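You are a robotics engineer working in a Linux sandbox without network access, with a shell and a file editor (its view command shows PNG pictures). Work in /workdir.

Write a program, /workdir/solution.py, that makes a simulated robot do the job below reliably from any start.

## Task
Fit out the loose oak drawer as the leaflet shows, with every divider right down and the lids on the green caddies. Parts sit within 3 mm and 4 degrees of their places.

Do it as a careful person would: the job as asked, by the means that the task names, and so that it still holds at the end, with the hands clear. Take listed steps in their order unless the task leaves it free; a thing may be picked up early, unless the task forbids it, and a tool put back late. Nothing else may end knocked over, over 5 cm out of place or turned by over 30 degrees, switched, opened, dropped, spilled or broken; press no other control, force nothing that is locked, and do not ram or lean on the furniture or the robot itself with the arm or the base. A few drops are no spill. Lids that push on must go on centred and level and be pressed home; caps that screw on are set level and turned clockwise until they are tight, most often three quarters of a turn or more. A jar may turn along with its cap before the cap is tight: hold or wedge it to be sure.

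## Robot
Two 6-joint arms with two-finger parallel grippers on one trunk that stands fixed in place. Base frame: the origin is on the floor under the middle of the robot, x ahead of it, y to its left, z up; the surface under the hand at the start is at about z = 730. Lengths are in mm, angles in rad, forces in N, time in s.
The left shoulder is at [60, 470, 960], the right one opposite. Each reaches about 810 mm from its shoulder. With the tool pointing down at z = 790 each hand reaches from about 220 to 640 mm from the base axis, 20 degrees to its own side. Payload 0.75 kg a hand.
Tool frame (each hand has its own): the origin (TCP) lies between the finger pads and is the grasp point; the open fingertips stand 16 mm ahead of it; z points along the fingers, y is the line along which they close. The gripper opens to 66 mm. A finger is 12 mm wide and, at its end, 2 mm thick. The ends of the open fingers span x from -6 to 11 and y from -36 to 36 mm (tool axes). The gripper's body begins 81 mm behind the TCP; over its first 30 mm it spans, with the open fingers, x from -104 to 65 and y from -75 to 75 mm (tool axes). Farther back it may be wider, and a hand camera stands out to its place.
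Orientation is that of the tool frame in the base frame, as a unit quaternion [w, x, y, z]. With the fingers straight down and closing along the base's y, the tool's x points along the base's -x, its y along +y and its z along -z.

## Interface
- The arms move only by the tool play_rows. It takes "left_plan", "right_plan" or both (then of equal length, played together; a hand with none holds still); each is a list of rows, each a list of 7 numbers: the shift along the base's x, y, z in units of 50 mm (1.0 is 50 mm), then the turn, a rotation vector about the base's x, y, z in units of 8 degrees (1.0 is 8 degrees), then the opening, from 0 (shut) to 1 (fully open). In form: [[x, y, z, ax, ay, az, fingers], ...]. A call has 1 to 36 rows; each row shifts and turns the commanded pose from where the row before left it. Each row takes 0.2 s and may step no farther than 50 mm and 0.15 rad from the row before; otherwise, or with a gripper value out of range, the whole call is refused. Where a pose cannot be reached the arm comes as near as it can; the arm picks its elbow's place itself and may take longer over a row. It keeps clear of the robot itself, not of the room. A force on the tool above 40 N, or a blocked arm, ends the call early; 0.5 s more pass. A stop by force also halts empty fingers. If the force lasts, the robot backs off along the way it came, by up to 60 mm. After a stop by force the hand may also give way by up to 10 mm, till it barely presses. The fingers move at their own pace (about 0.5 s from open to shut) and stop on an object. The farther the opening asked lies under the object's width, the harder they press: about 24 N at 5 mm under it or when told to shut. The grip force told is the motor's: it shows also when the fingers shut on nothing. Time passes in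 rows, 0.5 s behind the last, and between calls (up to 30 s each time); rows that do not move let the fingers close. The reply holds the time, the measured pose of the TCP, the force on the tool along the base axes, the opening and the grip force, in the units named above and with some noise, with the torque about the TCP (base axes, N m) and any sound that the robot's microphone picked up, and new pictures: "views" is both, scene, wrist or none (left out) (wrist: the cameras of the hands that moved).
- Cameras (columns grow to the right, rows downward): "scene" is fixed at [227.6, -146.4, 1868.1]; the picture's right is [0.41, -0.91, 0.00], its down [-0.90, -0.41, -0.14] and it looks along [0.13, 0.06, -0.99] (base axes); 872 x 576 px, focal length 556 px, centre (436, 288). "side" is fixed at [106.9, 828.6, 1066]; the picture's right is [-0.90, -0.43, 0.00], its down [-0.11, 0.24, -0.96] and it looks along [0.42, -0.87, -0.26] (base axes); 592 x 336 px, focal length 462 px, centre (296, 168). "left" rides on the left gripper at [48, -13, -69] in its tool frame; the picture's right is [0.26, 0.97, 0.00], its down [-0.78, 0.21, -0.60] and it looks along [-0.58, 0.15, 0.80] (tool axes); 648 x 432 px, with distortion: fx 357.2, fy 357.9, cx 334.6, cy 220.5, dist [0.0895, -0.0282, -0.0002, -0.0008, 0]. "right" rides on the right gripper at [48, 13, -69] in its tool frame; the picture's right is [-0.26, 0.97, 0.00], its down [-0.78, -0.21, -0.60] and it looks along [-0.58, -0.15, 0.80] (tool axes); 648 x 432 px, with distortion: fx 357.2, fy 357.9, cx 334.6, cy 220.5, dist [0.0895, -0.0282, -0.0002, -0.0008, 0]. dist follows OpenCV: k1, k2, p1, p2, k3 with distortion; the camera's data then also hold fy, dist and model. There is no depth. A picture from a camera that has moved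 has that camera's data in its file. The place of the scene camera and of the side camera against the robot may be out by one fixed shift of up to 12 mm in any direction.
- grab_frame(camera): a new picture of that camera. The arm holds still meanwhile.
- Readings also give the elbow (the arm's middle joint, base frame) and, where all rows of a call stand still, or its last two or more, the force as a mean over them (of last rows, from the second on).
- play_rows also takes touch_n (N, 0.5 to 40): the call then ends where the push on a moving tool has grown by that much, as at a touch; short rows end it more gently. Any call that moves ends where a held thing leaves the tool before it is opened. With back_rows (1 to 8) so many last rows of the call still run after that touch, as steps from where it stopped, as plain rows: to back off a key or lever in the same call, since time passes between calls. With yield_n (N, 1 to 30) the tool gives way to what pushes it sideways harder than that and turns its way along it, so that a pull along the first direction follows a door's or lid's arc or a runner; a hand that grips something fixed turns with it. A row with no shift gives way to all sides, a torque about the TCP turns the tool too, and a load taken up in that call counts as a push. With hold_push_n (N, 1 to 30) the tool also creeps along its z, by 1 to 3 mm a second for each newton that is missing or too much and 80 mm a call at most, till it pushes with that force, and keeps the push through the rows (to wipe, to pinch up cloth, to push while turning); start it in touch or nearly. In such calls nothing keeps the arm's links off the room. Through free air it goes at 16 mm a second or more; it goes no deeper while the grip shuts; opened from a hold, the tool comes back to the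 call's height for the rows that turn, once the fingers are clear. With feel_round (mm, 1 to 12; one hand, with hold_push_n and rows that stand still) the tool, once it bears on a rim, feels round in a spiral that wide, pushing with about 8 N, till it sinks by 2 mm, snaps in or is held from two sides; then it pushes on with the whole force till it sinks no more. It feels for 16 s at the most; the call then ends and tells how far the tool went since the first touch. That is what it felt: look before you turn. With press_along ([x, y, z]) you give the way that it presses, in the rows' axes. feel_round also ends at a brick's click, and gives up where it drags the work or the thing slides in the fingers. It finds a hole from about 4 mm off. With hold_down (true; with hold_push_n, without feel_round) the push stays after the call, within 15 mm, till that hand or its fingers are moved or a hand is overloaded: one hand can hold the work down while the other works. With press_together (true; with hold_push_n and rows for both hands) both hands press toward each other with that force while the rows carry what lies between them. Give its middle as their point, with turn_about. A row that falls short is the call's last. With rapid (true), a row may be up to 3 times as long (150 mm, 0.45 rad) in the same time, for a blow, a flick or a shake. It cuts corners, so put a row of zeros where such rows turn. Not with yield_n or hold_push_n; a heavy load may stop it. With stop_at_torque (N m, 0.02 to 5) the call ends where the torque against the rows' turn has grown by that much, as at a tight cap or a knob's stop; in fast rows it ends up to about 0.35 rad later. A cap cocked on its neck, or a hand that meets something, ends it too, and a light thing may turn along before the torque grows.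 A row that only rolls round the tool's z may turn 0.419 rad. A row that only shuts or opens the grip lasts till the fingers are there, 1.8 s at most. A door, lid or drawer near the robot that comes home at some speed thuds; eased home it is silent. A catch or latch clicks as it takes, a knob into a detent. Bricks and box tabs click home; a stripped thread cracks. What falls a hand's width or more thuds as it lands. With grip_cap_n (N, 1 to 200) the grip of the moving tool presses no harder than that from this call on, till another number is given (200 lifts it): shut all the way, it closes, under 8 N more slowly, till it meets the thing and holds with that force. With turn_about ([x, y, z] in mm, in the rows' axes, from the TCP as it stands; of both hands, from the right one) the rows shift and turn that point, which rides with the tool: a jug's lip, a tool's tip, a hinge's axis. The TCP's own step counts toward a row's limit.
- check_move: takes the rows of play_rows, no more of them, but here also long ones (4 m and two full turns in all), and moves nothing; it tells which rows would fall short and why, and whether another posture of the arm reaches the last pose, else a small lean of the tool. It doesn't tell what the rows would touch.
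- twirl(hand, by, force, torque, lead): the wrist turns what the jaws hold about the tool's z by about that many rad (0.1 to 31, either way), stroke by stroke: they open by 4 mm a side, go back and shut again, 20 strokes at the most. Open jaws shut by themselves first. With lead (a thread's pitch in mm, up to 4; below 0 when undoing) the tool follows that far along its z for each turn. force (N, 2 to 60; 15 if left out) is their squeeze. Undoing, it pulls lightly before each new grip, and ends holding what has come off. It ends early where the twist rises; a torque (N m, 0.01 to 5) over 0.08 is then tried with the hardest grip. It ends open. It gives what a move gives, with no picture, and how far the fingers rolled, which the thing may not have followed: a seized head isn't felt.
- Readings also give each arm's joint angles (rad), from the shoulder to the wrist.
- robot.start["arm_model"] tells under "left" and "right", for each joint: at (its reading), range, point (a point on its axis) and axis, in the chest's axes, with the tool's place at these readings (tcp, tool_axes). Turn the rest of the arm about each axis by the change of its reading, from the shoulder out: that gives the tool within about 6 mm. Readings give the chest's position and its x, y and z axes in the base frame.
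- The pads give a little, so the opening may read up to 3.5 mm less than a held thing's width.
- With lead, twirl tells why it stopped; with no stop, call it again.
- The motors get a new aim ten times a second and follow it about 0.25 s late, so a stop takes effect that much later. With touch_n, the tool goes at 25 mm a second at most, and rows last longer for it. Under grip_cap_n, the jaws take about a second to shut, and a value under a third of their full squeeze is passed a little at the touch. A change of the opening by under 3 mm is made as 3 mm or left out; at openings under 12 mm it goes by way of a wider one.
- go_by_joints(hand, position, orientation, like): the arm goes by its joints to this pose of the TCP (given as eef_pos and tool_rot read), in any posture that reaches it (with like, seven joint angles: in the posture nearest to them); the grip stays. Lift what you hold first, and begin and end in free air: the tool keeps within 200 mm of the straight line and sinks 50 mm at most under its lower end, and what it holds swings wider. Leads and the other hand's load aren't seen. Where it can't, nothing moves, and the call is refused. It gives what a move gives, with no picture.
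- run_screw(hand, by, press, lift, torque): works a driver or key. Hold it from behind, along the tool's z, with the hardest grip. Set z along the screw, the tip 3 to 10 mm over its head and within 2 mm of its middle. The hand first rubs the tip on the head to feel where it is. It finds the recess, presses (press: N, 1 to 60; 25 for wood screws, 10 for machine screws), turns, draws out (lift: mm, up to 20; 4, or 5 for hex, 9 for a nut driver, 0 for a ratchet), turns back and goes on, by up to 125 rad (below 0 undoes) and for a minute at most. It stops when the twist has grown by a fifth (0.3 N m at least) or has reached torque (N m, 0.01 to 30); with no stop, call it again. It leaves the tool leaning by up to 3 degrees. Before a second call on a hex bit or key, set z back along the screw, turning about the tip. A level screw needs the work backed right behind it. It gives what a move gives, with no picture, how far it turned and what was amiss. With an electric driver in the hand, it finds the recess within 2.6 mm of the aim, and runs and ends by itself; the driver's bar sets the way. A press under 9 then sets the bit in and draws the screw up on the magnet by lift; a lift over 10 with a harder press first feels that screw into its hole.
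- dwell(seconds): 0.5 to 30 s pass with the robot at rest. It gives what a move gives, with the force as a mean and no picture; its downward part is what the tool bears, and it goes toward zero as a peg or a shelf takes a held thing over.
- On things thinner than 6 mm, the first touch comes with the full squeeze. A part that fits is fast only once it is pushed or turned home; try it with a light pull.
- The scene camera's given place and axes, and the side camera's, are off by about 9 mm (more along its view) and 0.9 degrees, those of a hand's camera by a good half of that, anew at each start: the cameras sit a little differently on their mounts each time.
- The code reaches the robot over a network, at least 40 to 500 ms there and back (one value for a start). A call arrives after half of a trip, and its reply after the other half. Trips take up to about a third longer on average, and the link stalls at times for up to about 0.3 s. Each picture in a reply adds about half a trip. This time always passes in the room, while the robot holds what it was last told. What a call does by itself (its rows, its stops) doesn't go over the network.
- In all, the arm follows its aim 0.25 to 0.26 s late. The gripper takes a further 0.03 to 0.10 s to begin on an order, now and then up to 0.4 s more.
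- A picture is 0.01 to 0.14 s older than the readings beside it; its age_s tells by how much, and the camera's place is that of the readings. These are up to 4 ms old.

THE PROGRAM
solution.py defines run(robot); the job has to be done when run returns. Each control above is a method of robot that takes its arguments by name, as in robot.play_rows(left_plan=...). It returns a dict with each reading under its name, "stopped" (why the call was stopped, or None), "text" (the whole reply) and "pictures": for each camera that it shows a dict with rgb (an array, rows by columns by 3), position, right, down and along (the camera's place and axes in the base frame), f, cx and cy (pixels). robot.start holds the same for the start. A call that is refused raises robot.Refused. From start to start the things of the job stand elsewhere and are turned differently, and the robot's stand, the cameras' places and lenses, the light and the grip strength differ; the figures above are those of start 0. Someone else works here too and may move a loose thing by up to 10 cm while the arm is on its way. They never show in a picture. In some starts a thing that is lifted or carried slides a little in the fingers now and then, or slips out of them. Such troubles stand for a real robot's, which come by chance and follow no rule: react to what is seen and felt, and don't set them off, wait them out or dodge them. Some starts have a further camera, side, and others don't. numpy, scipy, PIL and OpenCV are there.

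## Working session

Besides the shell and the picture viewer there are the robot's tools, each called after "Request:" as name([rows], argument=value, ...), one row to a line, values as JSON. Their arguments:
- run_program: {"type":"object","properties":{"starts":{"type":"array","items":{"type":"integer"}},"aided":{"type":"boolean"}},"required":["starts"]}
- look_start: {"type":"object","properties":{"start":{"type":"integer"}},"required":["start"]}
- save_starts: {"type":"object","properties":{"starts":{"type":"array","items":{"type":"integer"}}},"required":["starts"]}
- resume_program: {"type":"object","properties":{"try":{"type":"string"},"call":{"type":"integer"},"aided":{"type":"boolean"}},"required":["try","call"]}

Start 0 reads:
time: 0.0
left_eef_pos: [387.9, 156.2, 970.1]
left_tool_rot: [-0.004, 0.0, 1.0, 0.004]
left_wrist_force: [-0.5, 1.0, -0.7]
left_wrist_torque: [0.02, -0.01, 0.01]
left_gripper_width: 66.1
left_grasp_force: 0.1
left_joint angles: [0.763, 0.358, 0.0, 1.382, 0.002, 1.415, 0.763]
left_elbow: [176.0, 359.2, 1220.0]
right_eef_pos: [323.9, -143.5, 1017.2]
right_tool_rot: [-0.003, -0.001, 1.0, -0.003]
right_wrist_force: [0.2, 0.1, -0.2]
right_wrist_torque: [0.05, 0.01, 0.01]
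right_gripper_width: 66.1
right_grasp_force: 0.0
right_joint angles: [0.89, 0.216, 0.0, 1.431, 0.002, 1.503, 0.888]
right_elbow: [137.0, -374.9, 1240.0]
chest position: [0.0, -0.1, 960.0]
chest axes: [[1.0, 0.0, 0.0], [0.0, 1.0, 0.0], [0.0, 0.0, 1.0]]
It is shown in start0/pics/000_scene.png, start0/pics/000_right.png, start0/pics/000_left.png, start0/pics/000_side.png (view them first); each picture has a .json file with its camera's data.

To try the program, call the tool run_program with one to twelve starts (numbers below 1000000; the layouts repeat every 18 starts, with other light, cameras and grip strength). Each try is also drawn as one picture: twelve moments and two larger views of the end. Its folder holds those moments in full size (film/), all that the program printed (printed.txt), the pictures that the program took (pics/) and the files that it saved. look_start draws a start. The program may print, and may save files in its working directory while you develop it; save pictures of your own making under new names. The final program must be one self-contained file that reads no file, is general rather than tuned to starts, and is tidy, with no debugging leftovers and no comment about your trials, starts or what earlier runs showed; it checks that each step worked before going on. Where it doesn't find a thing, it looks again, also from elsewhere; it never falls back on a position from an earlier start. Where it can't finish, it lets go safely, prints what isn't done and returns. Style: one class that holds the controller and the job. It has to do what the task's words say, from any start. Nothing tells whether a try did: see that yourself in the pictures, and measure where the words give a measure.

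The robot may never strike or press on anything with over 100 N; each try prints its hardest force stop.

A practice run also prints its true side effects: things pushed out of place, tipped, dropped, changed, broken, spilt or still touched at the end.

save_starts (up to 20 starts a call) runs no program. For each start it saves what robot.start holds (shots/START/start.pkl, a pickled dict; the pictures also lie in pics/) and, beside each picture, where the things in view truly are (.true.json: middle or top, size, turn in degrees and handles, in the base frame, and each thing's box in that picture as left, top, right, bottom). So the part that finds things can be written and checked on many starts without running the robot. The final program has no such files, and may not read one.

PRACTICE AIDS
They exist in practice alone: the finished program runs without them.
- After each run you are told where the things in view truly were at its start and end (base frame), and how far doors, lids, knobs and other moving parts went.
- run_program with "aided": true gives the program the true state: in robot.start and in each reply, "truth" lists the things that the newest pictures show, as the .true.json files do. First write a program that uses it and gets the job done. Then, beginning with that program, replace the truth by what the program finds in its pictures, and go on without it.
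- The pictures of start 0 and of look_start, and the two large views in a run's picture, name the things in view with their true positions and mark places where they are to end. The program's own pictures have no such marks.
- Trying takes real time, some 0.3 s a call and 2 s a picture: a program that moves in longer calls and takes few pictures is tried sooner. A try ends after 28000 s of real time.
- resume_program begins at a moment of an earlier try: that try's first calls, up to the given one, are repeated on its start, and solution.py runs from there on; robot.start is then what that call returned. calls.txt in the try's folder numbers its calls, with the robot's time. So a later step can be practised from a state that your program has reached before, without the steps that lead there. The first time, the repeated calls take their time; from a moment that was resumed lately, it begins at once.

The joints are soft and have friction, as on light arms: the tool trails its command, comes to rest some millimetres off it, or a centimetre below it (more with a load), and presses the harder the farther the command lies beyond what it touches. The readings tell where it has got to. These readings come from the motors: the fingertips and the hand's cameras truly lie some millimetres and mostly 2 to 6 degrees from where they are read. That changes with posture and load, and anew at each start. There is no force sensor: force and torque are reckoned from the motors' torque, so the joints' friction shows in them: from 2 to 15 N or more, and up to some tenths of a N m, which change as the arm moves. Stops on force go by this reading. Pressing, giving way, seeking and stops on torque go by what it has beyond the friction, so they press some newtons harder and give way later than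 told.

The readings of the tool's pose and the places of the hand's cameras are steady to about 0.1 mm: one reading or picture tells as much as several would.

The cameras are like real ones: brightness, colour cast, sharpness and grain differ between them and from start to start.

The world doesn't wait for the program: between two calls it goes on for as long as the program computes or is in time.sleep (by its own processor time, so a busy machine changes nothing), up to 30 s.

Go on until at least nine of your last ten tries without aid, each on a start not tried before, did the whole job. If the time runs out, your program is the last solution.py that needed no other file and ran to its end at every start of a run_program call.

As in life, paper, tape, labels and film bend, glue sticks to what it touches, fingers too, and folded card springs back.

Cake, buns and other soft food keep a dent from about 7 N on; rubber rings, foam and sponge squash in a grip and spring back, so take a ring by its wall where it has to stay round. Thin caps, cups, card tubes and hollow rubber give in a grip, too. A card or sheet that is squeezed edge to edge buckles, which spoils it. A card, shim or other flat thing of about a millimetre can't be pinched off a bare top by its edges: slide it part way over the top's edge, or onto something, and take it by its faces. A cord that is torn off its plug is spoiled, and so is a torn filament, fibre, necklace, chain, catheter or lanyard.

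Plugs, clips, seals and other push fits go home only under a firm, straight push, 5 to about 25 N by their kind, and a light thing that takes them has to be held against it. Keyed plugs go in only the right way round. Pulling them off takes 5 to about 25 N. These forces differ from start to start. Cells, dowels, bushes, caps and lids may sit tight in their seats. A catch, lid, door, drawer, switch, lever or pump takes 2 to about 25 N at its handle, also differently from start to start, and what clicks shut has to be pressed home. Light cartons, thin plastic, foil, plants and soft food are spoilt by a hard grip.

```bash
cd /workdir; ls -laR . | head -100; cat start0/pics/*.json; nproc; python3 -V
```

```text
.:
total 16
drwxr-xr-x  4 agent agent 4096 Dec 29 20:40 .
drwxr-xr-x 22 root  root  4096 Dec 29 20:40 ..
drwxr-xr-x  2 agent agent 4096 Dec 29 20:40 pics
drwxr-xr-x  3 agent agent 4096 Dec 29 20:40 start0

./pics:
total 8
drwxr-xr-x 2 agent agent 4096 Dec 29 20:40 .
drwxr-xr-x 4 agent agent 4096 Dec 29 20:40 ..

./start0:
total 12
drwxr-xr-x 3 agent agent 4096 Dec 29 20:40 .
drwxr-xr-x 4 agent agent 4096 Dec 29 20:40 ..
drwxr-xr-x 2 agent agent 4096 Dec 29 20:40 pics

./start0/pics:
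total 1916
drwxr-xr-x 2 agent agent   4096 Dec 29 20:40 .
drwxr-xr-x 3 agent agent   4096 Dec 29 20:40 ..
-rw-r--r-- 1 agent agent    275 Jan  1  1970 000_left.json
-rw-r--r-- 1 agent agent 372357 Jan  1  1970 000_left.png
-rw-r--r-- 1 agent agent    279 Jan  1  1970 000_right.json
-rw-r--r-- 1 agent agent 338214 Jan  1  1970 000_right.png
-rw-r--r-- 1 agent agent    195 Jan  1  1970 000_scene.json
-rw-r--r-- 1 agent agent 853902 Jan  1  1970 000_scene.png
-rw-r--r-- 1 agent agent    196 Jan  1  1970 000_side.json
-rw-r--r-- 1 agent agent 368639 Jan  1  1970 000_side.png
{"position": [340.3, 143.2, 1039.4], "right": [-0.2557, 0.9667, 0.0099], "down": [0.7807, 0.2004, 0.592], "along": [0.5704, 0.1591, -0.8059], "f": 357.2, "cx": 334.6, "cy": 220.5, "fy": 357.9, "dist": [0.0895, -0.0282, -0.0002, -0.0008, 0], "model": "radial", "age_s": 0.034}{"position": [276.3, -130.4, 1087.5], "right": [0.2542, 0.9671, -0.0081], "down": [0.7792, -0.1998, 0.5941], "along": [0.5729, -0.1573, -0.8043], "f": 357.2, "cx": 334.6, "cy": 220.5, "fy": 357.9, "dist": [0.0895, -0.0282, -0.0002, -0.0008, 0], "model": "radial", "age_s": 0.044}{"position": [227.6, -146.4, 1868.1], "right": [0.41, -0.9121, 0.0], "down": [-0.9029, -0.4058, -0.1419], "along": [0.1294, 0.0582, -0.9899], "f": 556.4, "cx": 436.0, "cy": 288.0, "age_s": 0.052}{"position": [106.9, 828.6, 1066.0], "right": [-0.901, -0.4338, 0.0], "down": [-0.1139, 0.2365, -0.9649], "along": [0.4186, -0.8694, -0.2625], "f": 461.6, "cx": 296.0, "cy": 168.0, "age_s": 0.073}2
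Python 3.13.15
```

View /workdir/start0/pics/000_scene.png

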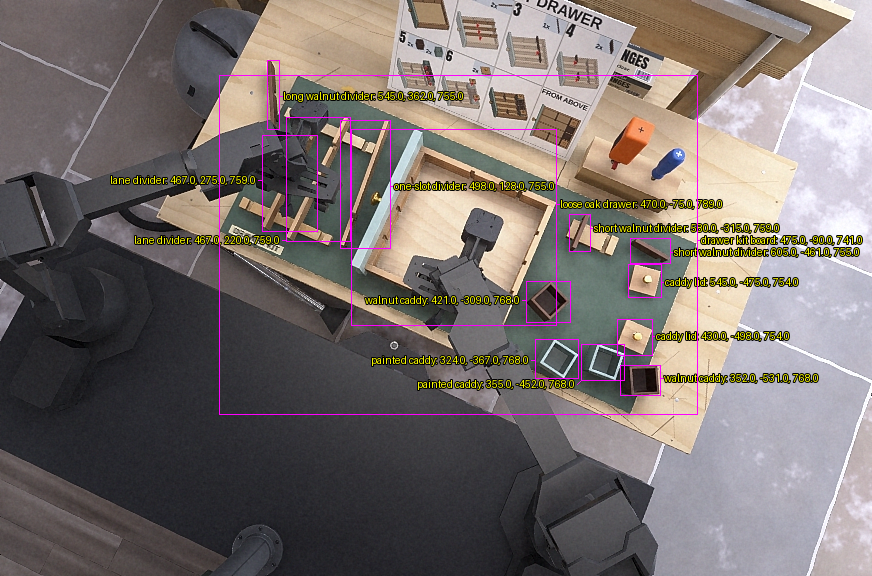

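View /workdir/start0/pics/000_right.png

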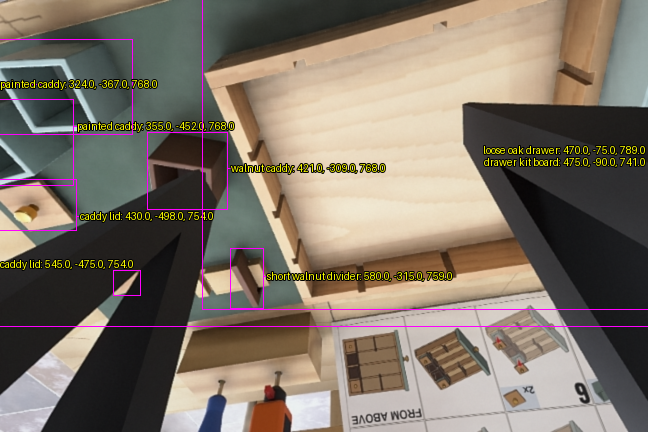

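View /workdir/start0/pics/000_left.png

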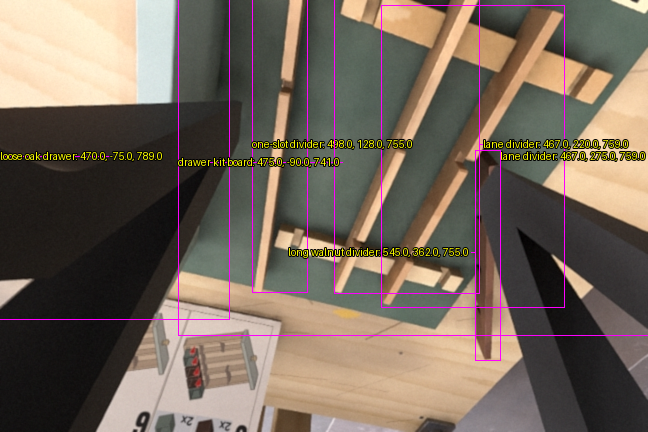

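View /workdir/start0/pics/000_side.png

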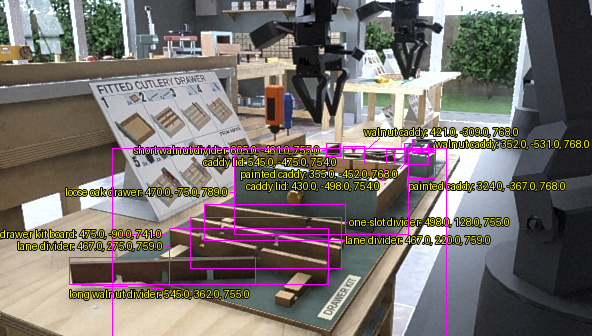

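Request:
save_starts(starts=[0,1,2,3,4,5,6,7,8,9,10,11,12,13,14,15,16,17])

```text
shots/0: start.pkl, pics/000_scene.true.json, pics/000_right.true.json, pics/000_left.true.json, pics/000_side.true.json
shots/1: start.pkl, pics/000_scene.true.json, pics/000_right.true.json, pics/000_left.true.json, pics/000_side.true.json
shots/2: start.pkl, pics/000_scene.true.json, pics/000_right.true.json, pics/000_left.true.json, pics/000_side.true.json
shots/3: start.pkl, pics/000_scene.true.json, pics/000_right.true.json, pics/000_left.true.json, pics/000_side.true.json
shots/4: start.pkl, pics/000_scene.true.json, pics/000_right.true.json, pics/000_left.true.json, pics/000_side.true.json
shots/5: start.pkl, pics/000_scene.true.json, pics/000_right.true.json, pics/000_left.true.json, pics/000_side.true.json
shots/6: start.pkl, pics/000_scene.true.json, pics/000_right.true.json, pics/000_left.true.json, pics/000_side.true.json
shots/7: start.pkl, pics/000_scene.true.json, pics/000_right.true.json, pics/000_left.true.json, pics/000_side.true.json
shots/8: start.pkl, pics/000_scene.true.json, pics/000_right.true.json, pics/000_left.true.json, pics/000_side.true.json
shots/9: start.pkl, pics/000_scene.true.json, pics/000_right.true.json, pics/000_left.true.json, pics/000_side.true.json
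shots/10: start.pkl, pics/000_scene.true.json, pics/000_right.true.json, pics/000_left.true.json, pics/000_side.true.json
shots/11: start.pkl, pics/000_scene.true.json, pics/000_right.true.json, pics/000_left.true.json, pics/000_side.true.json
shots/12: start.pkl, pics/000_scene.true.json, pics/000_right.true.json, pics/000_left.true.json, pics/000_side.true.json
shots/13: start.pkl, pics/000_scene.true.json, pics/000_right.true.json, pics/000_left.true.json, pics/000_side.true.json
shots/14: start.pkl, pics/000_scene.true.json, pics/000_right.true.json, pics/000_left.true.json, pics/000_side.true.json
shots/15: start.pkl, pics/000_scene.true.json, pics/000_right.true.json, pics/000_left.true.json, pics/000_side.true.json
shots/16: start.pkl, pics/000_scene.true.json, pics/000_right.true.json, pics/000_left.true.json, pics/000_side.true.json
shots/17: start.pkl, pics/000_scene.true.json, pics/000_right.true.json, pics/000_left.true.json, pics/000_side.true.json
```

```bash
cd /workdir; ls -R shots/0; cat shots/0/pics/000_scene.true.json; echo; python3 -c "
import pickle
s=pickle.load(open('shots/0/start.pkl','rb'))
for k,v in s.items():
    if k=='pictures':
        for c,p in v.items(): print(c,{a:(b if a!='rgb' else b.shape) for a,b in p.items()})
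    else: print(k,':',v)
"; pip list 2>/dev/null; free -g
```

```text
shots/0:
pics
start.pkl

shots/0/pics:
000_left.json
000_left.png
000_left.true.json
000_right.json
000_right.png
000_right.true.json
000_scene.json
000_scene.png
000_scene.true.json
000_side.json
000_side.png
000_side.true.json
{"time_s": 0.0, "things": [{"name": "lane divider", "centre": [467.0, 275.0, 759.0], "size": [278.0, 8.0, 32.0], "yaw": 0.0, "tilt": 0, "foot_top_z": [743.0, 775.0], "box": [262, 135, 317, 231]}, {"name": "one-slot divider", "centre": [498.0, 128.0, 755.0], "size": [278.0, 8.0, 32.0], "yaw": -174.0, "tilt": 0, "foot_top_z": [739.0, 771.0], "box": [340, 120, 390, 248]}, {"name": "lane divider", "centre": [467.0, 220.0, 759.0], "size": [278.0, 8.0, 32.0], "yaw": 0.0, "tilt": 0, "foot_top_z": [743.0, 775.0], "box": [286, 117, 350, 241]}, {"name": "long walnut divider", "centre": [545.0, 362.0, 755.0], "size": [260.0, 8.0, 32.0], "yaw": -150.0, "tilt": 0, "foot_top_z": [739.0, 771.0], "box": [267, 60, 279, 129]}, {"name": "short walnut divider", "centre": [580.0, -315.0, 759.0], "size": [75.0, 8.0, 32.0], "yaw": 0.0, "tilt": 0, "foot_top_z": [743.0, 775.0], "box": [569, 214, 590, 251]}, {"name": "short walnut divider", "centre": [605.0, -461.0, 755.0], "size": [75.0, 8.0, 32.0], "yaw": -97.0, "tilt": 0, "foot_top_z": [739.0, 771.0], "box": [630, 238, 670, 263]}, {"name": "painted caddy", "centre": [355.0, -452.0, 768.0], "size": [54.0, 54.0, 58.0], "yaw": -87.0, "tilt": 0, "foot_top_z": [739.0, 797.0], "box": [581, 344, 624, 380]}, {"name": "walnut caddy", "centre": [352.0, -531.0, 768.0], "size": [54.0, 54.0, 58.0], "yaw": 116.0, "tilt": 0, "foot_top_z": [739.0, 797.0], "box": [620, 365, 660, 395]}, {"name": "walnut caddy", "centre": [421.0, -309.0, 768.0], "size": [54.0, 54.0, 58.0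], "yaw": 156.0, "tilt": 0, "foot_top_z": [739.0, 797.0], "box": [526, 281, 570, 322]}, {"name": "painted caddy", "centre": [324.0, -367.0, 768.0], "size": [54.0, 54.0, 58.0], "yaw": -99.0, "tilt": 0, "foot_top_z": [739.0, 797.0], "box": [535, 339, 578, 378]}, {"name": "caddy lid", "centre": [430.0, -498.0, 754.0], "size": [54.0, 54.0, 31.0], "yaw": -90.0, "tilt": 0, "foot_top_z": [739.0, 770.0], "box": [617, 319, 652, 355]}, {"name": "caddy lid", "centre": [545.0, -475.0, 754.0], "size": [54.0, 54.0, 31.0], "yaw": -82.0, "tilt": 0, "foot_top_z": [739.0, 770.0], "box": [628, 264, 661, 297]}, {"name": "loose oak drawer", "centre": [470.0, -75.0, 789.0], "size": [294.0, 341.0, 100.0], "yaw": 180.0, "tilt": 0, "foot_top_z": [739.0, 839.0], "box": [351, 129, 556, 325]}, {"name": "drawer kit board", "centre": [475.0, -90.0, 741.0], "size": [920.0, 380.0, 23.0], "yaw": -90.0, "tilt": 0, "foot_top_z": [730.0, 753.0], "box": [219, 75, 697, 414]}]}
stopped : None
text : time: 0.0
left_eef_pos: [387.9, 156.2, 970.1]
left_tool_rot: [-0.004, 0.0, 1.0, 0.004]
left_wrist_force: [-0.5, 1.0, -0.7]
left_wrist_torque: [0.02, -0.01, 0.01]
left_gripper_width: 66.1
left_grasp_force: 0.1
left_joint angles: [0.763, 0.358, 0.0, 1.382, 0.002, 1.415, 0.763]
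left_elbow: [176.0, 359.2, 1220.0]
right_eef_pos: [323.9, -143.5, 1017.2]
right_tool_rot: [-0.003, -0.001, 1.0, -0.003]
right_wrist_force: [0.2, 0.1, -0.2]
right_wrist_torque: [0.05, 0.01, 0.01]
right_gripper_width: 66.1
right_grasp_force: 0.0
right_joint angles: [0.89, 0.216, 0.0, 1.431, 0.002, 1.503, 0.888]
right_elbow: [137.0, -374.9, 1240.0]
chest position: [0.0, -0.1, 960.0]
chest axes: [[1.0, 0.0, 0.0], [0.0, 1.0, 0.0], [0.0, 0.0, 1.0]]
time : 0.0
left_eef_pos : [387.9, 156.2, 970.1]
left_tool_rot : [-0.004, 0.0, 1.0, 0.004]
left_wrist_force : [-0.5, 1.0, -0.7]
left_wrist_torque : [0.02, -0.01, 0.01]
left_gripper_width : 66.1
left_grasp_force : 0.1
left_joint angles : [0.763, 0.358, 0.0, 1.382, 0.002, 1.415, 0.763]
left_elbow : [176.0, 359.2, 1220.0]
right_eef_pos : [323.9, -143.5, 1017.2]
right_tool_rot : [-0.003, -0.001, 1.0, -0.003]
right_wrist_force : [0.2, 0.1, -0.2]
right_wrist_torque : [0.05, 0.01, 0.01]
right_gripper_width : 66.1
right_grasp_force : 0.0
right_joint angles : [0.89, 0.216, 0.0, 1.431, 0.002, 1.503, 0.888]
right_elbow : [137.0, -374.9, 1240.0]
chest position : [0.0, -0.1, 960.0]
chest axes : [[1.0, 0.0, 0.0], [0.0, 1.0, 0.0], [0.0, 0.0, 1.0]]
scene {'position': array([ 227.6, -146.4, 1868.1]), 'right': array([ 0.41  , -0.9121,  0.    ]), 'down': array([-0.9029, -0.4058, -0.1419]), 'along': array([ 0.1294,  0.0582, -0.9899]), 'f': 556.4, 'cx': 436.0, 'cy': 288.0, 'age_s': 0.052, 'rgb': (576, 872, 3)}
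right {'position': array([ 276.3, -130.4, 1087.5]), 'right': array([ 0.2542,  0.9671, -0.0081]), 'down': array([ 0.7792, -0.1998,  0.5941]), 'along': array([ 0.5729, -0.1573, -0.8043]), 'f': 357.2, 'cx': 334.6, 'cy': 220.5, 'fy': 357.9, 'dist': array([ 0.0895, -0.0282, -0.0002, -0.0008,  0.    ]), 'model': 'radial', 'age_s': 0.044, 'rgb': (432, 648, 3)}
left {'position': array([ 340.3,  143.2, 1039.4]), 'right': array([-0.2557,  0.9667,  0.0099]), 'down': array([0.7807, 0.2004, 0.592 ]), 'along': array([ 0.5704,  0.1591, -0.8059]), 'f': 357.2, 'cx': 334.6, 'cy': 220.5, 'fy': 357.9, 'dist': array([ 0.0895, -0.0282, -0.0002, -0.0008,  0.    ]), 'model': 'radial', 'age_s': 0.034, 'rgb': (432, 648, 3)}
side {'position': array([ 106.9,  828.6, 1066. ]), 'right': array([-0.901 , -0.4338,  0.    ]), 'down': array([-0.1139,  0.2365, -0.9649]), 'along': array([ 0.4186, -0.8694, -0.2625]), 'f': 461.6, 'cx': 296.0, 'cy': 168.0, 'age_s': 0.073, 'rgb': (336, 592, 3)}
arm_model : {'left': {'at': [0.76341, 0.35709, 0.0, 1.3823, 0.00122, 1.41494, 0.76219], 'range': [[-3.05433, 3.05433], [-1.81514, 1.22173], [0.0, 0.0], [0.03491, 3.10669], [-3.05433, 3.05433], [-1.8326, 2.19911], [-3.05433, 3.05433]], 'point': [[60.0, 470.0, -48.1], [60.0, 470.0, 0.0], [60.0, 470.0, 0.0], [176.1, 358.9, 260.3], [318.5, 222.6, 226.7], [389.7, 154.4, 209.9], [388.7, 155.3, 105.2]], 'axis': [[0.0, 0.0, -1.0], [0.6914, 0.7224, 0.0], [0.0, 0.0, 0.0], [0.6914, 0.7224, 0.0], [-0.7122, 0.6816, 0.1679], [0.6913, 0.7226, -0.0012], [0.0101, -0.008, 0.9999]], 'slides': [False, False, False, False, False, False, False], 'tcp': [387.8, 156.0, 10.2], 'tool_axes': [[-1.0, 0.0003, 0.0094], [0.0004, 1.0, 0.008], [-0.0093, 0.008, -0.9999]]}, 'right': {'at': [0.89064, 0.2166, 0.0, 1.43169, 0.00105, 1.50343, 0.88785], 'range':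 [[-3.05433, 3.05433], [-1.81514, 1.22173], [0.0, 0.0], [0.03491, 3.10669], [-3.05433, 3.05433], [-1.8326, 2.19911], [-3.05433, 3.05433]], 'point': [[60.0, -470.0, -48.0], [60.0, -470.0, 0.0], [60.0, -470.0, 0.0], [137.1, -374.7, 280.2], [262.5, -219.6, 264.7], [325.2, -142.1, 257.0], [324.5, -142.9, 152.2]], 'axis': [[0.0, 0.0, 1.0], [-0.7775, 0.6289, 0.0], [0.0, 0.0, 0.0], [-0.7775, 0.6289, 0.0], [0.6271, 0.7751, -0.0774], [-0.7774, 0.629, 0.0011], [-0.0072, -0.0072, -0.9999]], 'slides': [False, False, False, False, False, False, False], 'tcp': [323.9, -143.6, 57.2], 'tool_axes': [[-1.0, -0.0019, 0.0065], [-0.002, 1.0, -0.0072], [-0.0064, -0.0072, -1.0]]}}
               total        used        free      shared  buff/cache   available
Mem:               3           0           3           0           0           3
Swap:              0           0           0
```

```bash
cd /workdir; python3 -c "
import json,pickle
for s in range(18):
    t=json.load(open(f'shots/{s}/pics/000_scene.true.json'))
    st=pickle.load(open(f'shots/{s}/start.pkl','rb'))
    print('==',s, st['left_eef_pos'], st['right_eef_pos'], st['chest position'], list(st['pictures']), st['pictures']['scene']['position'], st['pictures']['scene']['f'],st['pictures']['scene']['rgb'].shape, st['pictures']['left']['rgb'].shape, st['pictures']['left']['f'])
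    for x in t['things']: print('   ',x['name'],x['centre'],x['size'],x['yaw'],x['tilt'],x['foot_top_z'], {k:v for k,v in x.items() if k not in ('name','centre','size','yaw','tilt','foot_top_z','box')})
" | head -150; python3 -c "import cv2,scipy,numpy,PIL;print(cv2.__version__,scipy.__version__,numpy.__version__)"; python3 -c "import matplotlib"
```

```text
== 0 [387.9, 156.2, 970.1] [323.9, -143.5, 1017.2] [0.0, -0.1, 960.0] ['scene', 'right', 'left', 'side'] [ 227.6 -146.4 1868.1] 556.4 (576, 872, 3) (432, 648, 3) 357.2
    lane divider [467.0, 275.0, 759.0] [278.0, 8.0, 32.0] 0.0 0 [743.0, 775.0] {}
    one-slot divider [498.0, 128.0, 755.0] [278.0, 8.0, 32.0] -174.0 0 [739.0, 771.0] {}
    lane divider [467.0, 220.0, 759.0] [278.0, 8.0, 32.0] 0.0 0 [743.0, 775.0] {}
    long walnut divider [545.0, 362.0, 755.0] [260.0, 8.0, 32.0] -150.0 0 [739.0, 771.0] {}
    short walnut divider [580.0, -315.0, 759.0] [75.0, 8.0, 32.0] 0.0 0 [743.0, 775.0] {}
    short walnut divider [605.0, -461.0, 755.0] [75.0, 8.0, 32.0] -97.0 0 [739.0, 771.0] {}
    painted caddy [355.0, -452.0, 768.0] [54.0, 54.0, 58.0] -87.0 0 [739.0, 797.0] {}
    walnut caddy [352.0, -531.0, 768.0] [54.0, 54.0, 58.0] 116.0 0 [739.0, 797.0] {}
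    walnut caddy [421.0, -309.0, 768.0] [54.0, 54.0, 58.0] 156.0 0 [739.0, 797.0] {}
    painted caddy [324.0, -367.0, 768.0] [54.0, 54.0, 58.0] -99.0 0 [739.0, 797.0] {}
    caddy lid [430.0, -498.0, 754.0] [54.0, 54.0, 31.0] -90.0 0 [739.0, 770.0] {}
    caddy lid [545.0, -475.0, 754.0] [54.0, 54.0, 31.0] -82.0 0 [739.0, 770.0] {}
    loose oak drawer [470.0, -75.0, 789.0] [294.0, 341.0, 100.0] 180.0 0 [739.0, 839.0] {}
    drawer kit board [475.0, -90.0, 741.0] [920.0, 380.0, 23.0] -90.0 0 [730.0, 753.0] {}
== 1 [315.5, 160.9, 1092.6] [384.6, -163.4, 970.7] [-0.2, -0.1, 960.1] ['scene', 'right', 'left', 'side'] [ 560.1  -19.4 1861.7] 704.2 (576, 872, 3) (432, 648, 3) 357.2
    lane divider [517.0, 375.0, 759.0] [278.0, 8.0, 32.0] 0.0 0 [743.0, 775.0] {}
    one-slot divider [517.0, 265.0, 759.0] [278.0, 8.0, 32.0] 0.0 0 [743.0, 775.0] {}
    lane divider [517.0, 320.0, 759.0] [278.0, 8.0, 32.0] 0.0 0 [743.0, 775.0] {}
    long walnut divider [517.0, 430.0, 759.0] [260.0, 8.0, 32.0] 0.0 0 [743.0, 775.0] {}
    short walnut divider [697.0, -201.0, 755.0] [75.0, 8.0, 32.0] 130.0 0 [739.0, 771.0] {}
    short walnut divider [573.0, -289.0, 755.0] [75.0, 8.0, 32.0] 50.0 0 [739.0, 771.0] {}
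    painted caddy [399.0, -407.0, 768.0] [54.0, 54.0, 58.0] -150.0 0 [739.0, 797.0] {}
    walnut caddy [394.0, -240.0, 768.0] [54.0, 54.0, 58.0] 65.0 0 [739.0, 797.0] {}
    walnut caddy [532.0, -206.0, 768.0] [54.0, 54.0, 58.0] -160.0 0 [739.0, 797.0] {}
    painted caddy [472.0, -288.0, 768.0] [54.0, 54.0, 58.0] -93.0 0 [739.0, 797.0] {}
    caddy lid [498.0, -439.0, 754.0] [54.0, 54.0, 31.0] 52.0 0 [739.0, 770.0] {}
    caddy lid [595.0, -375.0, 754.0] [54.0, 54.0, 31.0] -82.0 0 [739.0, 770.0] {}
    loose oak drawer [520.0, 26.0, 789.0] [294.0, 341.0, 100.0] -180.0 0 [739.0, 839.0] {}
    drawer kit board [525.0, 10.0, 741.0] [920.0, 380.0, 23.0] -90.0 0 [730.0, 753.0] {}
    electric cross screwdriver [779.0, -217.0, 889.0] [42.0, 42.0, 134.0] -90.0 0 [822.0, 956.0] {}
4.12.0 1.16.1 2.3.5Traceback (most recent call last):
  File "<string>", line 7, in <module>
    for x in t['things']: print('   ',x['name'],x['centre'],x['size'],x['yaw'],x['tilt'],x['foot_top_z'], {k:v for k,v in x.items() if k not in ('name','centre','size','yaw','tilt','foot_top_z','box')})
                                                            ~^^^^^^^^
KeyError: 'size'
Traceback (most recent call last):
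  File "<string>", line 1, in <module>
    import matplotlib
ModuleNotFoundError: No module named 'matplotlib'
```

View /workdir/shots/0/pics/000_scene.png

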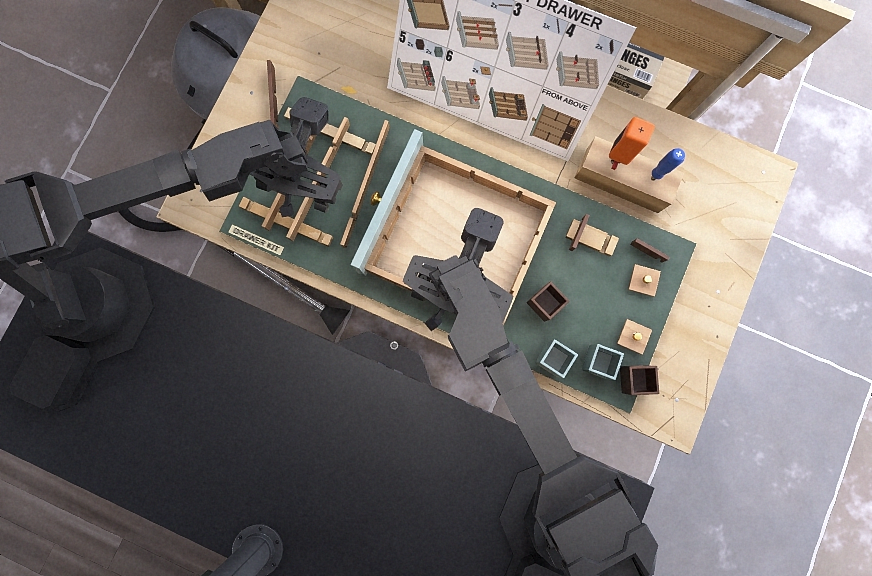

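```bash
cd /workdir; python3 -c "
import json,pickle
for s in range(18):
    t=json.load(open(f'shots/{s}/pics/000_scene.true.json'))
    st=pickle.load(open(f'shots/{s}/start.pkl','rb'))
    print('==',s, st['left_eef_pos'], st['right_eef_pos'], st['chest position'], list(st['pictures']), st['pictures']['scene']['position'], st['pictures']['scene']['f'])
    print('   '+' | '.join('%s %s %s'%(''.join(w[0] for w in x['name'].split())+x['name'][1:3],[int(a) for a in x['centre']] if 'centre' in x else x,int(x.get('yaw',0))) for x in t['things']))
"
python3 -c "
from PIL import Image
for k in range(3):
    W=Image.new('RGB',(872*2,576*3))
    for i in range(6):
        W.paste(Image.open(f'shots/{k*6+i}/pics/000_scene.png'),((i%2)*872,(i//2)*576))
    W.save(f'pics/m{k}.png')
"
```

```text
== 0 [387.9, 156.2, 970.1] [323.9, -143.5, 1017.2] [0.0, -0.1, 960.0] ['scene', 'right', 'left', 'side'] [ 227.6 -146.4 1868.1] 556.4
   ldan [467, 275, 759] 0 | odne [498, 128, 755] -174 | ldan [467, 220, 759] 0 | lwdon [545, 362, 755] -150 | swdho [580, -315, 759] 0 | swdho [605, -461, 755] -97 | pcai [355, -452, 768] -87 | wcal [352, -531, 768] 116 | wcal [421, -309, 768] 156 | pcai [324, -367, 768] -99 | clad [430, -498, 754] -90 | clad [545, -475, 754] -82 | lodoo [470, -75, 789] 180 | dkbra [475, -90, 741] -90
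== 1 [315.5, 160.9, 1092.6] [384.6, -163.4, 970.7] [-0.2, -0.1, 960.1] ['scene', 'right', 'left', 'side'] [ 560.1  -19.4 1861.7] 704.2
   ldan [517, 375, 759] 0 | odne [517, 265, 759] 0 | ldan [517, 320, 759] 0 | lwdon [517, 430, 759] 0 | swdho [697, -201, 755] 130 | swdho [573, -289, 755] 50 | pcai [399, -407, 768] -150 | wcal [394, -240, 768] 65 | wcal [532, -206, 768] -160 | pcai [472, -288, 768] -93 | clad [498, -439, 754] 52 | clad [595, -375, 754] -82 | lodoo [520, 26, 789] -180 | dkbra [525, 10, 741] -90 | ecsle [779, -217, 889] -90 | wb(epiidiroay [774, -217, 838] 0
== 2 [376.0, 291.0, 1092.1] [284.8, -53.2, 1054.7] [0.1, -0.0, 960.1] ['scene', 'right', 'left', 'side'] [ 145.5 -215.7 1845.7] 562.2
   ldan [417, 425, 759] 0 | odne [417, 315, 759] 0 | ldan [417, 370, 759] 0 | lwdon [417, 480, 759] 0 | swdho [582, -159, 755] 60 | swdho [474, -254, 755] -40 | pcai [291, -231, 768] -71 | wcal [305, -327, 768] -19 | wcal [372, -214, 768] -159 | pcai [527, -419, 765] -123 | clad [398, -366, 754] 137 | clad [495, -325, 754] -82 | lodoo [420, 76, 789] -180 | dkbra [425, 60, 741] -90 | ecsle [679, -167, 889] -90
== 3 [321.1, 148.7, 1039.0] [324.4, -141.0, 1043.8] [0.1, 0.2, 959.9] ['scene', 'right', 'left', 'side'] [ 155.7 -299.4 1814.9] 575.4
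   ldan [468, 325, 759] 0 | odne [468, 215, 759] 0 | ldan [468, 270, 759] 0 | lwdon [468, 380, 759] 0 | swdho [634, -264, 755] -93 | swdho [580, -325, 759] 0 | pcai [355, -265, 768] -86 | wcal [355, -357, 768] -96 | wcal [458, -338, 768] -167 | pcai [352, -490, 768] 95 | clad [439, -458, 754] 77 | clad [590, -402, 754] -142 | lodoo [470, -25, 789] 180 | dkbra [475, -40, 741] -90 | ecsle [729, -267, 889] -90
== 4 [396.9, 131.6, 969.4] [322.4, -147.3, 1022.7] [-0.2, -0.2, 960.0] ['scene', 'right', 'left', 'side'] [ 128.  -169.8 2171.2] 791.3
   ldan [517, 325, 759] 0 | odne [517, 215, 759] 0 | ldan [517, 270, 759] 0 | lwdon [517, 380, 759] 0 | swdho [727, -218, 746] -87 | swdho [630, -325, 759] 0 | pcai [573, -252, 768] 114 | wcal [397, -369, 768] 81 | wcal [491, -247, 768] -162 | pcai [385, -452, 768] -3 | clad [504, -453, 754] 37 | clad [582, -383, 754] 91 | lodoo [520, -25, 789] 180 | dkbra [525, -40, 741] -90
== 5 [325.2, 140.8, 1026.0] [270.1, -106.4, 1072.4] [0.0, -0.0, 960.0] ['scene', 'right', 'left', 'side'] [ 279.4  -87.5 1903. ] 784.9
   ldan [517, 275, 759] 0 | odne [517, 165, 759] 0 | ldan [517, 220, 759] 0 | lwdon [597, 359, 755] 13 | swdho [565, -266, 755] 172 | swdho [633, -433, 755] 35 | pcai [376, -308, 768] -7 | wcal [390, -452, 768] -31 | wcal [487, -469, 768] -83 | pcai [550, -390, 768] -175 | clad [453, -545, 754] 79 | clad [649, -520, 754] -50 | lodoo [520, -75, 789] 180 | dkbra [525, -90, 741] -90
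== 6 [329.3, 130.0, 992.8] [327.1, -135.1, 1034.4] [0.0, 0.1, 960.1] ['scene', 'right', 'left', 'side'] [-129.5   40.  2147.6] 791.3
   ldan [467, 325, 759] 0 | odne [467, 215, 759] 0 | ldan [467, 270, 759] 0 | lwdon [531, 416, 755] 173 | swdho [580, -265, 759] 0 | swdho [628, -377, 755] -1 | pcai [321, -344, 768] 82 | wcal [437, -260, 768] -177 | wcal [320, -444, 768] -102 | pcai [307, -246, 768] 7 | clad [416, -480, 754] 27 | clad [509, -430, 754] -4 | lodoo [470, -25, 789] 180 | dkbra [475, -40, 741] -90 | ecsle [729, -267, 889] -90
== 7 [340.2, 98.2, 1044.2] [340.0, -243.7, 1096.7] [-0.0, 0.1, 960.0] ['scene', 'right', 'left', 'side'] [ 286.  -437.9 1785.8] 456.7
   ldan [467, 275, 759] 0 | odne [467, 165, 759] 0 | ldan [467, 220, 759] 0 | lwdon [467, 330, 759] 0 | swdho [580, -315, 759] 0 | swdho [615, -444, 755] -110 | pcai [529, -549, 768] 89 | wcal [496, -336, 768] -77 | wcal [381, -305, 768] 43 | pcai [454, -427, 768] -137 | clad [344, -504, 754] 159 | clad [545, -475, 754] -82 | lodoo [470, -74, 789] -180 | dkbra [475, -90, 741] -90 | ecsle [729, -317, 889] -90
== 8 [321.1, 148.8, 1010.4] [341.7, -91.7, 997.1] [-0.1, -0.1, 959.9] ['scene', 'right', 'left', 'side'] [ 190.1 -129.6 1868.6] 622.2
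   ldan [517, 375, 759] 0 | odne [517, 265, 759] 0 | ldan [517, 320, 759] 0 | lwdon [454, 468, 755] -15 | swdho [623, -179, 755] 174 | swdho [630, -275, 759] 0 | pcai [383, -269, 768] -41 | wcal [690, -340, 768] -128 | wcal [485, -231, 768] -116 | pcai [562, -468, 765] 8 | clad [363, -384, 754] 25 | clad [588, -349, 754] 46 | lodoo [520, 25, 789] 180 | dkbra [525, 10, 741] -90
== 9 [359.4, 214.2, 1026.2] [278.4, -81.3, 1062.5] [-0.1, -0.0, 960.0] ['scene', 'right', 'left', 'side'] [ 300.4 -331.1 1818.3] 542.0
   ldan [567, 325, 759] 0 | odne [567, 215, 759] 0 | ldan [567, 270, 759] 0 | lwdon [567, 380, 759] 0 | swdho [706, -234, 755] -6 | swdho [736, -334, 755] 70 | pcai [514, -238, 768] -85 | wcal [394, -351, 768] 169 | wcal [422, -459, 768] 67 | pcai [481, -335, 768] 177 | clad [553, -511, 752] 116 | clad [638, -404, 754] 20 | lodoo [570, -25, 789] -180 | dkbra [575, -40, 741] -90
== 10 [332.2, 122.2, 1003.2] [318.4, -154.8, 1028.3] [-0.2, -0.1, 960.0] ['scene', 'right', 'left', 'side'] [ 479.1 -114.5 1850.8] 482.5
   ldan [518, 325, 759] 0 | odne [564, 183, 755] -179 | ldan [518, 270, 759] 0 | lwdon [518, 380, 759] 0 | swdho [696, -247, 755] -58 | swdho [630, -325, 759] 0 | pcai [401, -407, 768] -69 | wcal [488, -345, 768] 39 | wcal [459, -250, 768] -23 | pcai [682, -378, 768] -177 | clad [480, -448, 754] -90 | clad [577, -388, 754] 104 | lodoo [520, -25, 789] 180 | dkbra [525, -40, 741] -90
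== 11 [325.6, 139.6, 992.0] [307.8, -175.0, 1061.2] [-0.1, -0.1, 960.0] ['scene', 'right', 'left', 'side'] [ 676.9   69.1 1813.2] 618.5
   ldan [467, 275, 759] 0 | odne [467, 165, 759] 0 | ldan [467, 220, 759] 0 | lwdon [467, 330, 759] 0 | swdho [580, -315, 759] 0 | swdho [625, -468, 755] 55 | pcai [373, -326, 768] 172 | wcal [302, -459, 768] -103 | wcal [527, -373, 768] 175 | pcai [455, -407, 768] -93 | clad [412, -549, 754] -87 | clad [533, -501, 754] -49 | lodoo [470, -75, 789] 180 | dkbra [475, -90, 741] -90
== 12 [279.9, 76.9, 1056.9] [314.9, -161.2, 1038.0] [-0.2, -0.0, 959.8] ['scene', 'right', 'left', 'side'] [  31.4 -329.1 2186.7] 791.3
   ldan [468, 275, 759] 0 | odne [468, 165, 759] 0 | ldan [468, 220, 759] 0 | lwdon [550, 365, 755] 32 | swdho [505, -296, 755] -144 | swdho [537, -382, 755] 76 | pcai [355, -315, 768] -86 | wcal [501, -548, 768] -2 | wcal [624, -521, 768] -9 | pcai [420, -413, 768] 169 | clad [395, -513, 754] -145 | clad [545, -475, 754] -82 | lodoo [470, -75, 789] 180 | dkbra [475, -90, 741] -90
== 13 [346.3, 71.5, 968.8] [338.7, -246.5, 1060.6] [0.0, 0.0, 960.1] ['scene', 'right', 'left', 'side'] [ 240.2  227.6 1839. ] 564.1
   ldan [467, 275, 759] 0 | odne [467, 165, 759] 0 | ldan [467, 220, 759] 0 | lwdon [543, 389, 734] 1 | swdho [680, -303, 741] 90 | swdho [519, -374, 755] -83 | pcai [326, -491, 768] -94 | wcal [298, -337, 768] 168 | wcal [389, -295, 768] 8 | pcai [455, -407, 768] -93 | clad [430, -498, 754] -90 | clad [553, -464, 754] 91 | lodoo [470, -74, 789] -180 | dkbra [475, -90, 741] -90 | ecsle [729, -317, 889] -90
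== 14 [325.0, 141.2, 1002.2] [324.4, -141.8, 1024.8] [0.1, 0.1, 960.0] ['scene', 'right', 'left', 'side'] [ 208.    17.1 1815.1] 725.5
   ldan [468, 375, 759] 0 | odne [468, 265, 759] 0 | ldan [468, 320, 759] 0 | lwdon [468, 430, 759] 0 | swdho [635, -220, 755] -104 | swdho [580, -275, 759] 0 | pcai [495, -372, 768] -163 | wcal [299, -396, 768] -110 | wcal [486, -211, 768] 2 | pcai [646, -343, 768] 88 | clad [387, -380, 754] -8 | clad [571, -356, 754] -88 | lodoo [470, 25, 789] 180 | dkbra [475, 10, 741] -90 | ecsle [729, -217, 889] -90 | wb(epiidiroay [724, -217, 838] 0
== 15 [388.6, 154.1, 970.5] [313.5, -164.5, 1060.2] [0.0, 0.1, 960.0] ['scene', 'right', 'left', 'side'] [ 234.8 -176.8 1870.9] 572.3
   ldan [467, 275, 759] 0 | odne [467, 165, 759] 0 | ldan [467, 220, 759] 0 | lwdon [528, 372, 755] -153 | swdho [671, -300, 746] -89 | swdho [548, -375, 755] 77 | pcai [342, -300, 768] -103 | wcal [300, -401, 768] -83 | wcal [431, -346, 768] -102 | pcai [348, -489, 768] -101 | clad [437, -540, 754] -141 | clad [606, -439, 754] 168 | lodoo [470, -75, 789] -180 | dkbra [475, -90, 741] -90
== 16 [274.8, 93.6, 1073.5] [358.3, -215.9, 1059.2] [-0.1, 0.2, 959.9] ['scene', 'right', 'left', 'side'] [ 291.3 -304.6 1869.3] 525.7
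   ldan [517, 275, 759] 0 | odne [517, 165, 759] 0 | ldan [517, 220, 759] 0 | lwdon [476, 351, 755] 171 | swdho [557, -290, 755] 124 | swdho [630, -375, 759] 0 | pcai [346, -289, 768] 98 | wcal [673, -435, 768] 164 | wcal [373, -420, 768] -122 | pcai [570, -521, 768] -89 | clad [410, -563, 752] -119 | clad [594, -434, 754] 105 | lodoo [520, -74, 789] -180 | dkbra [525, -90, 741] -90
== 17 [306.6, 177.7, 1076.2] [285.5, -51.7, 1066.0] [0.1, 0.1, 960.2] ['scene', 'right', 'left', 'side'] [ 148.8  125.1 1847.6] 769.8
   ldan [418, 375, 759] 0 | odne [418, 265, 759] 0 | ldan [418, 320, 759] 0 | lwdon [388, 469, 755] 159 | swdho [575, -189, 755] 175 | swdho [610, -320, 755] 114 | pcai [322, -210, 768] -11 | wcal [404, -327, 768] -88 | wcal [479, -259, 768] 100 | pcai [474, -347, 768] -92 | clad [318, -404, 754] -103 | clad [548, -362, 754] -85 | lodoo [420, 25, 789] 180 | dkbra [425, 10, 741] -90
```

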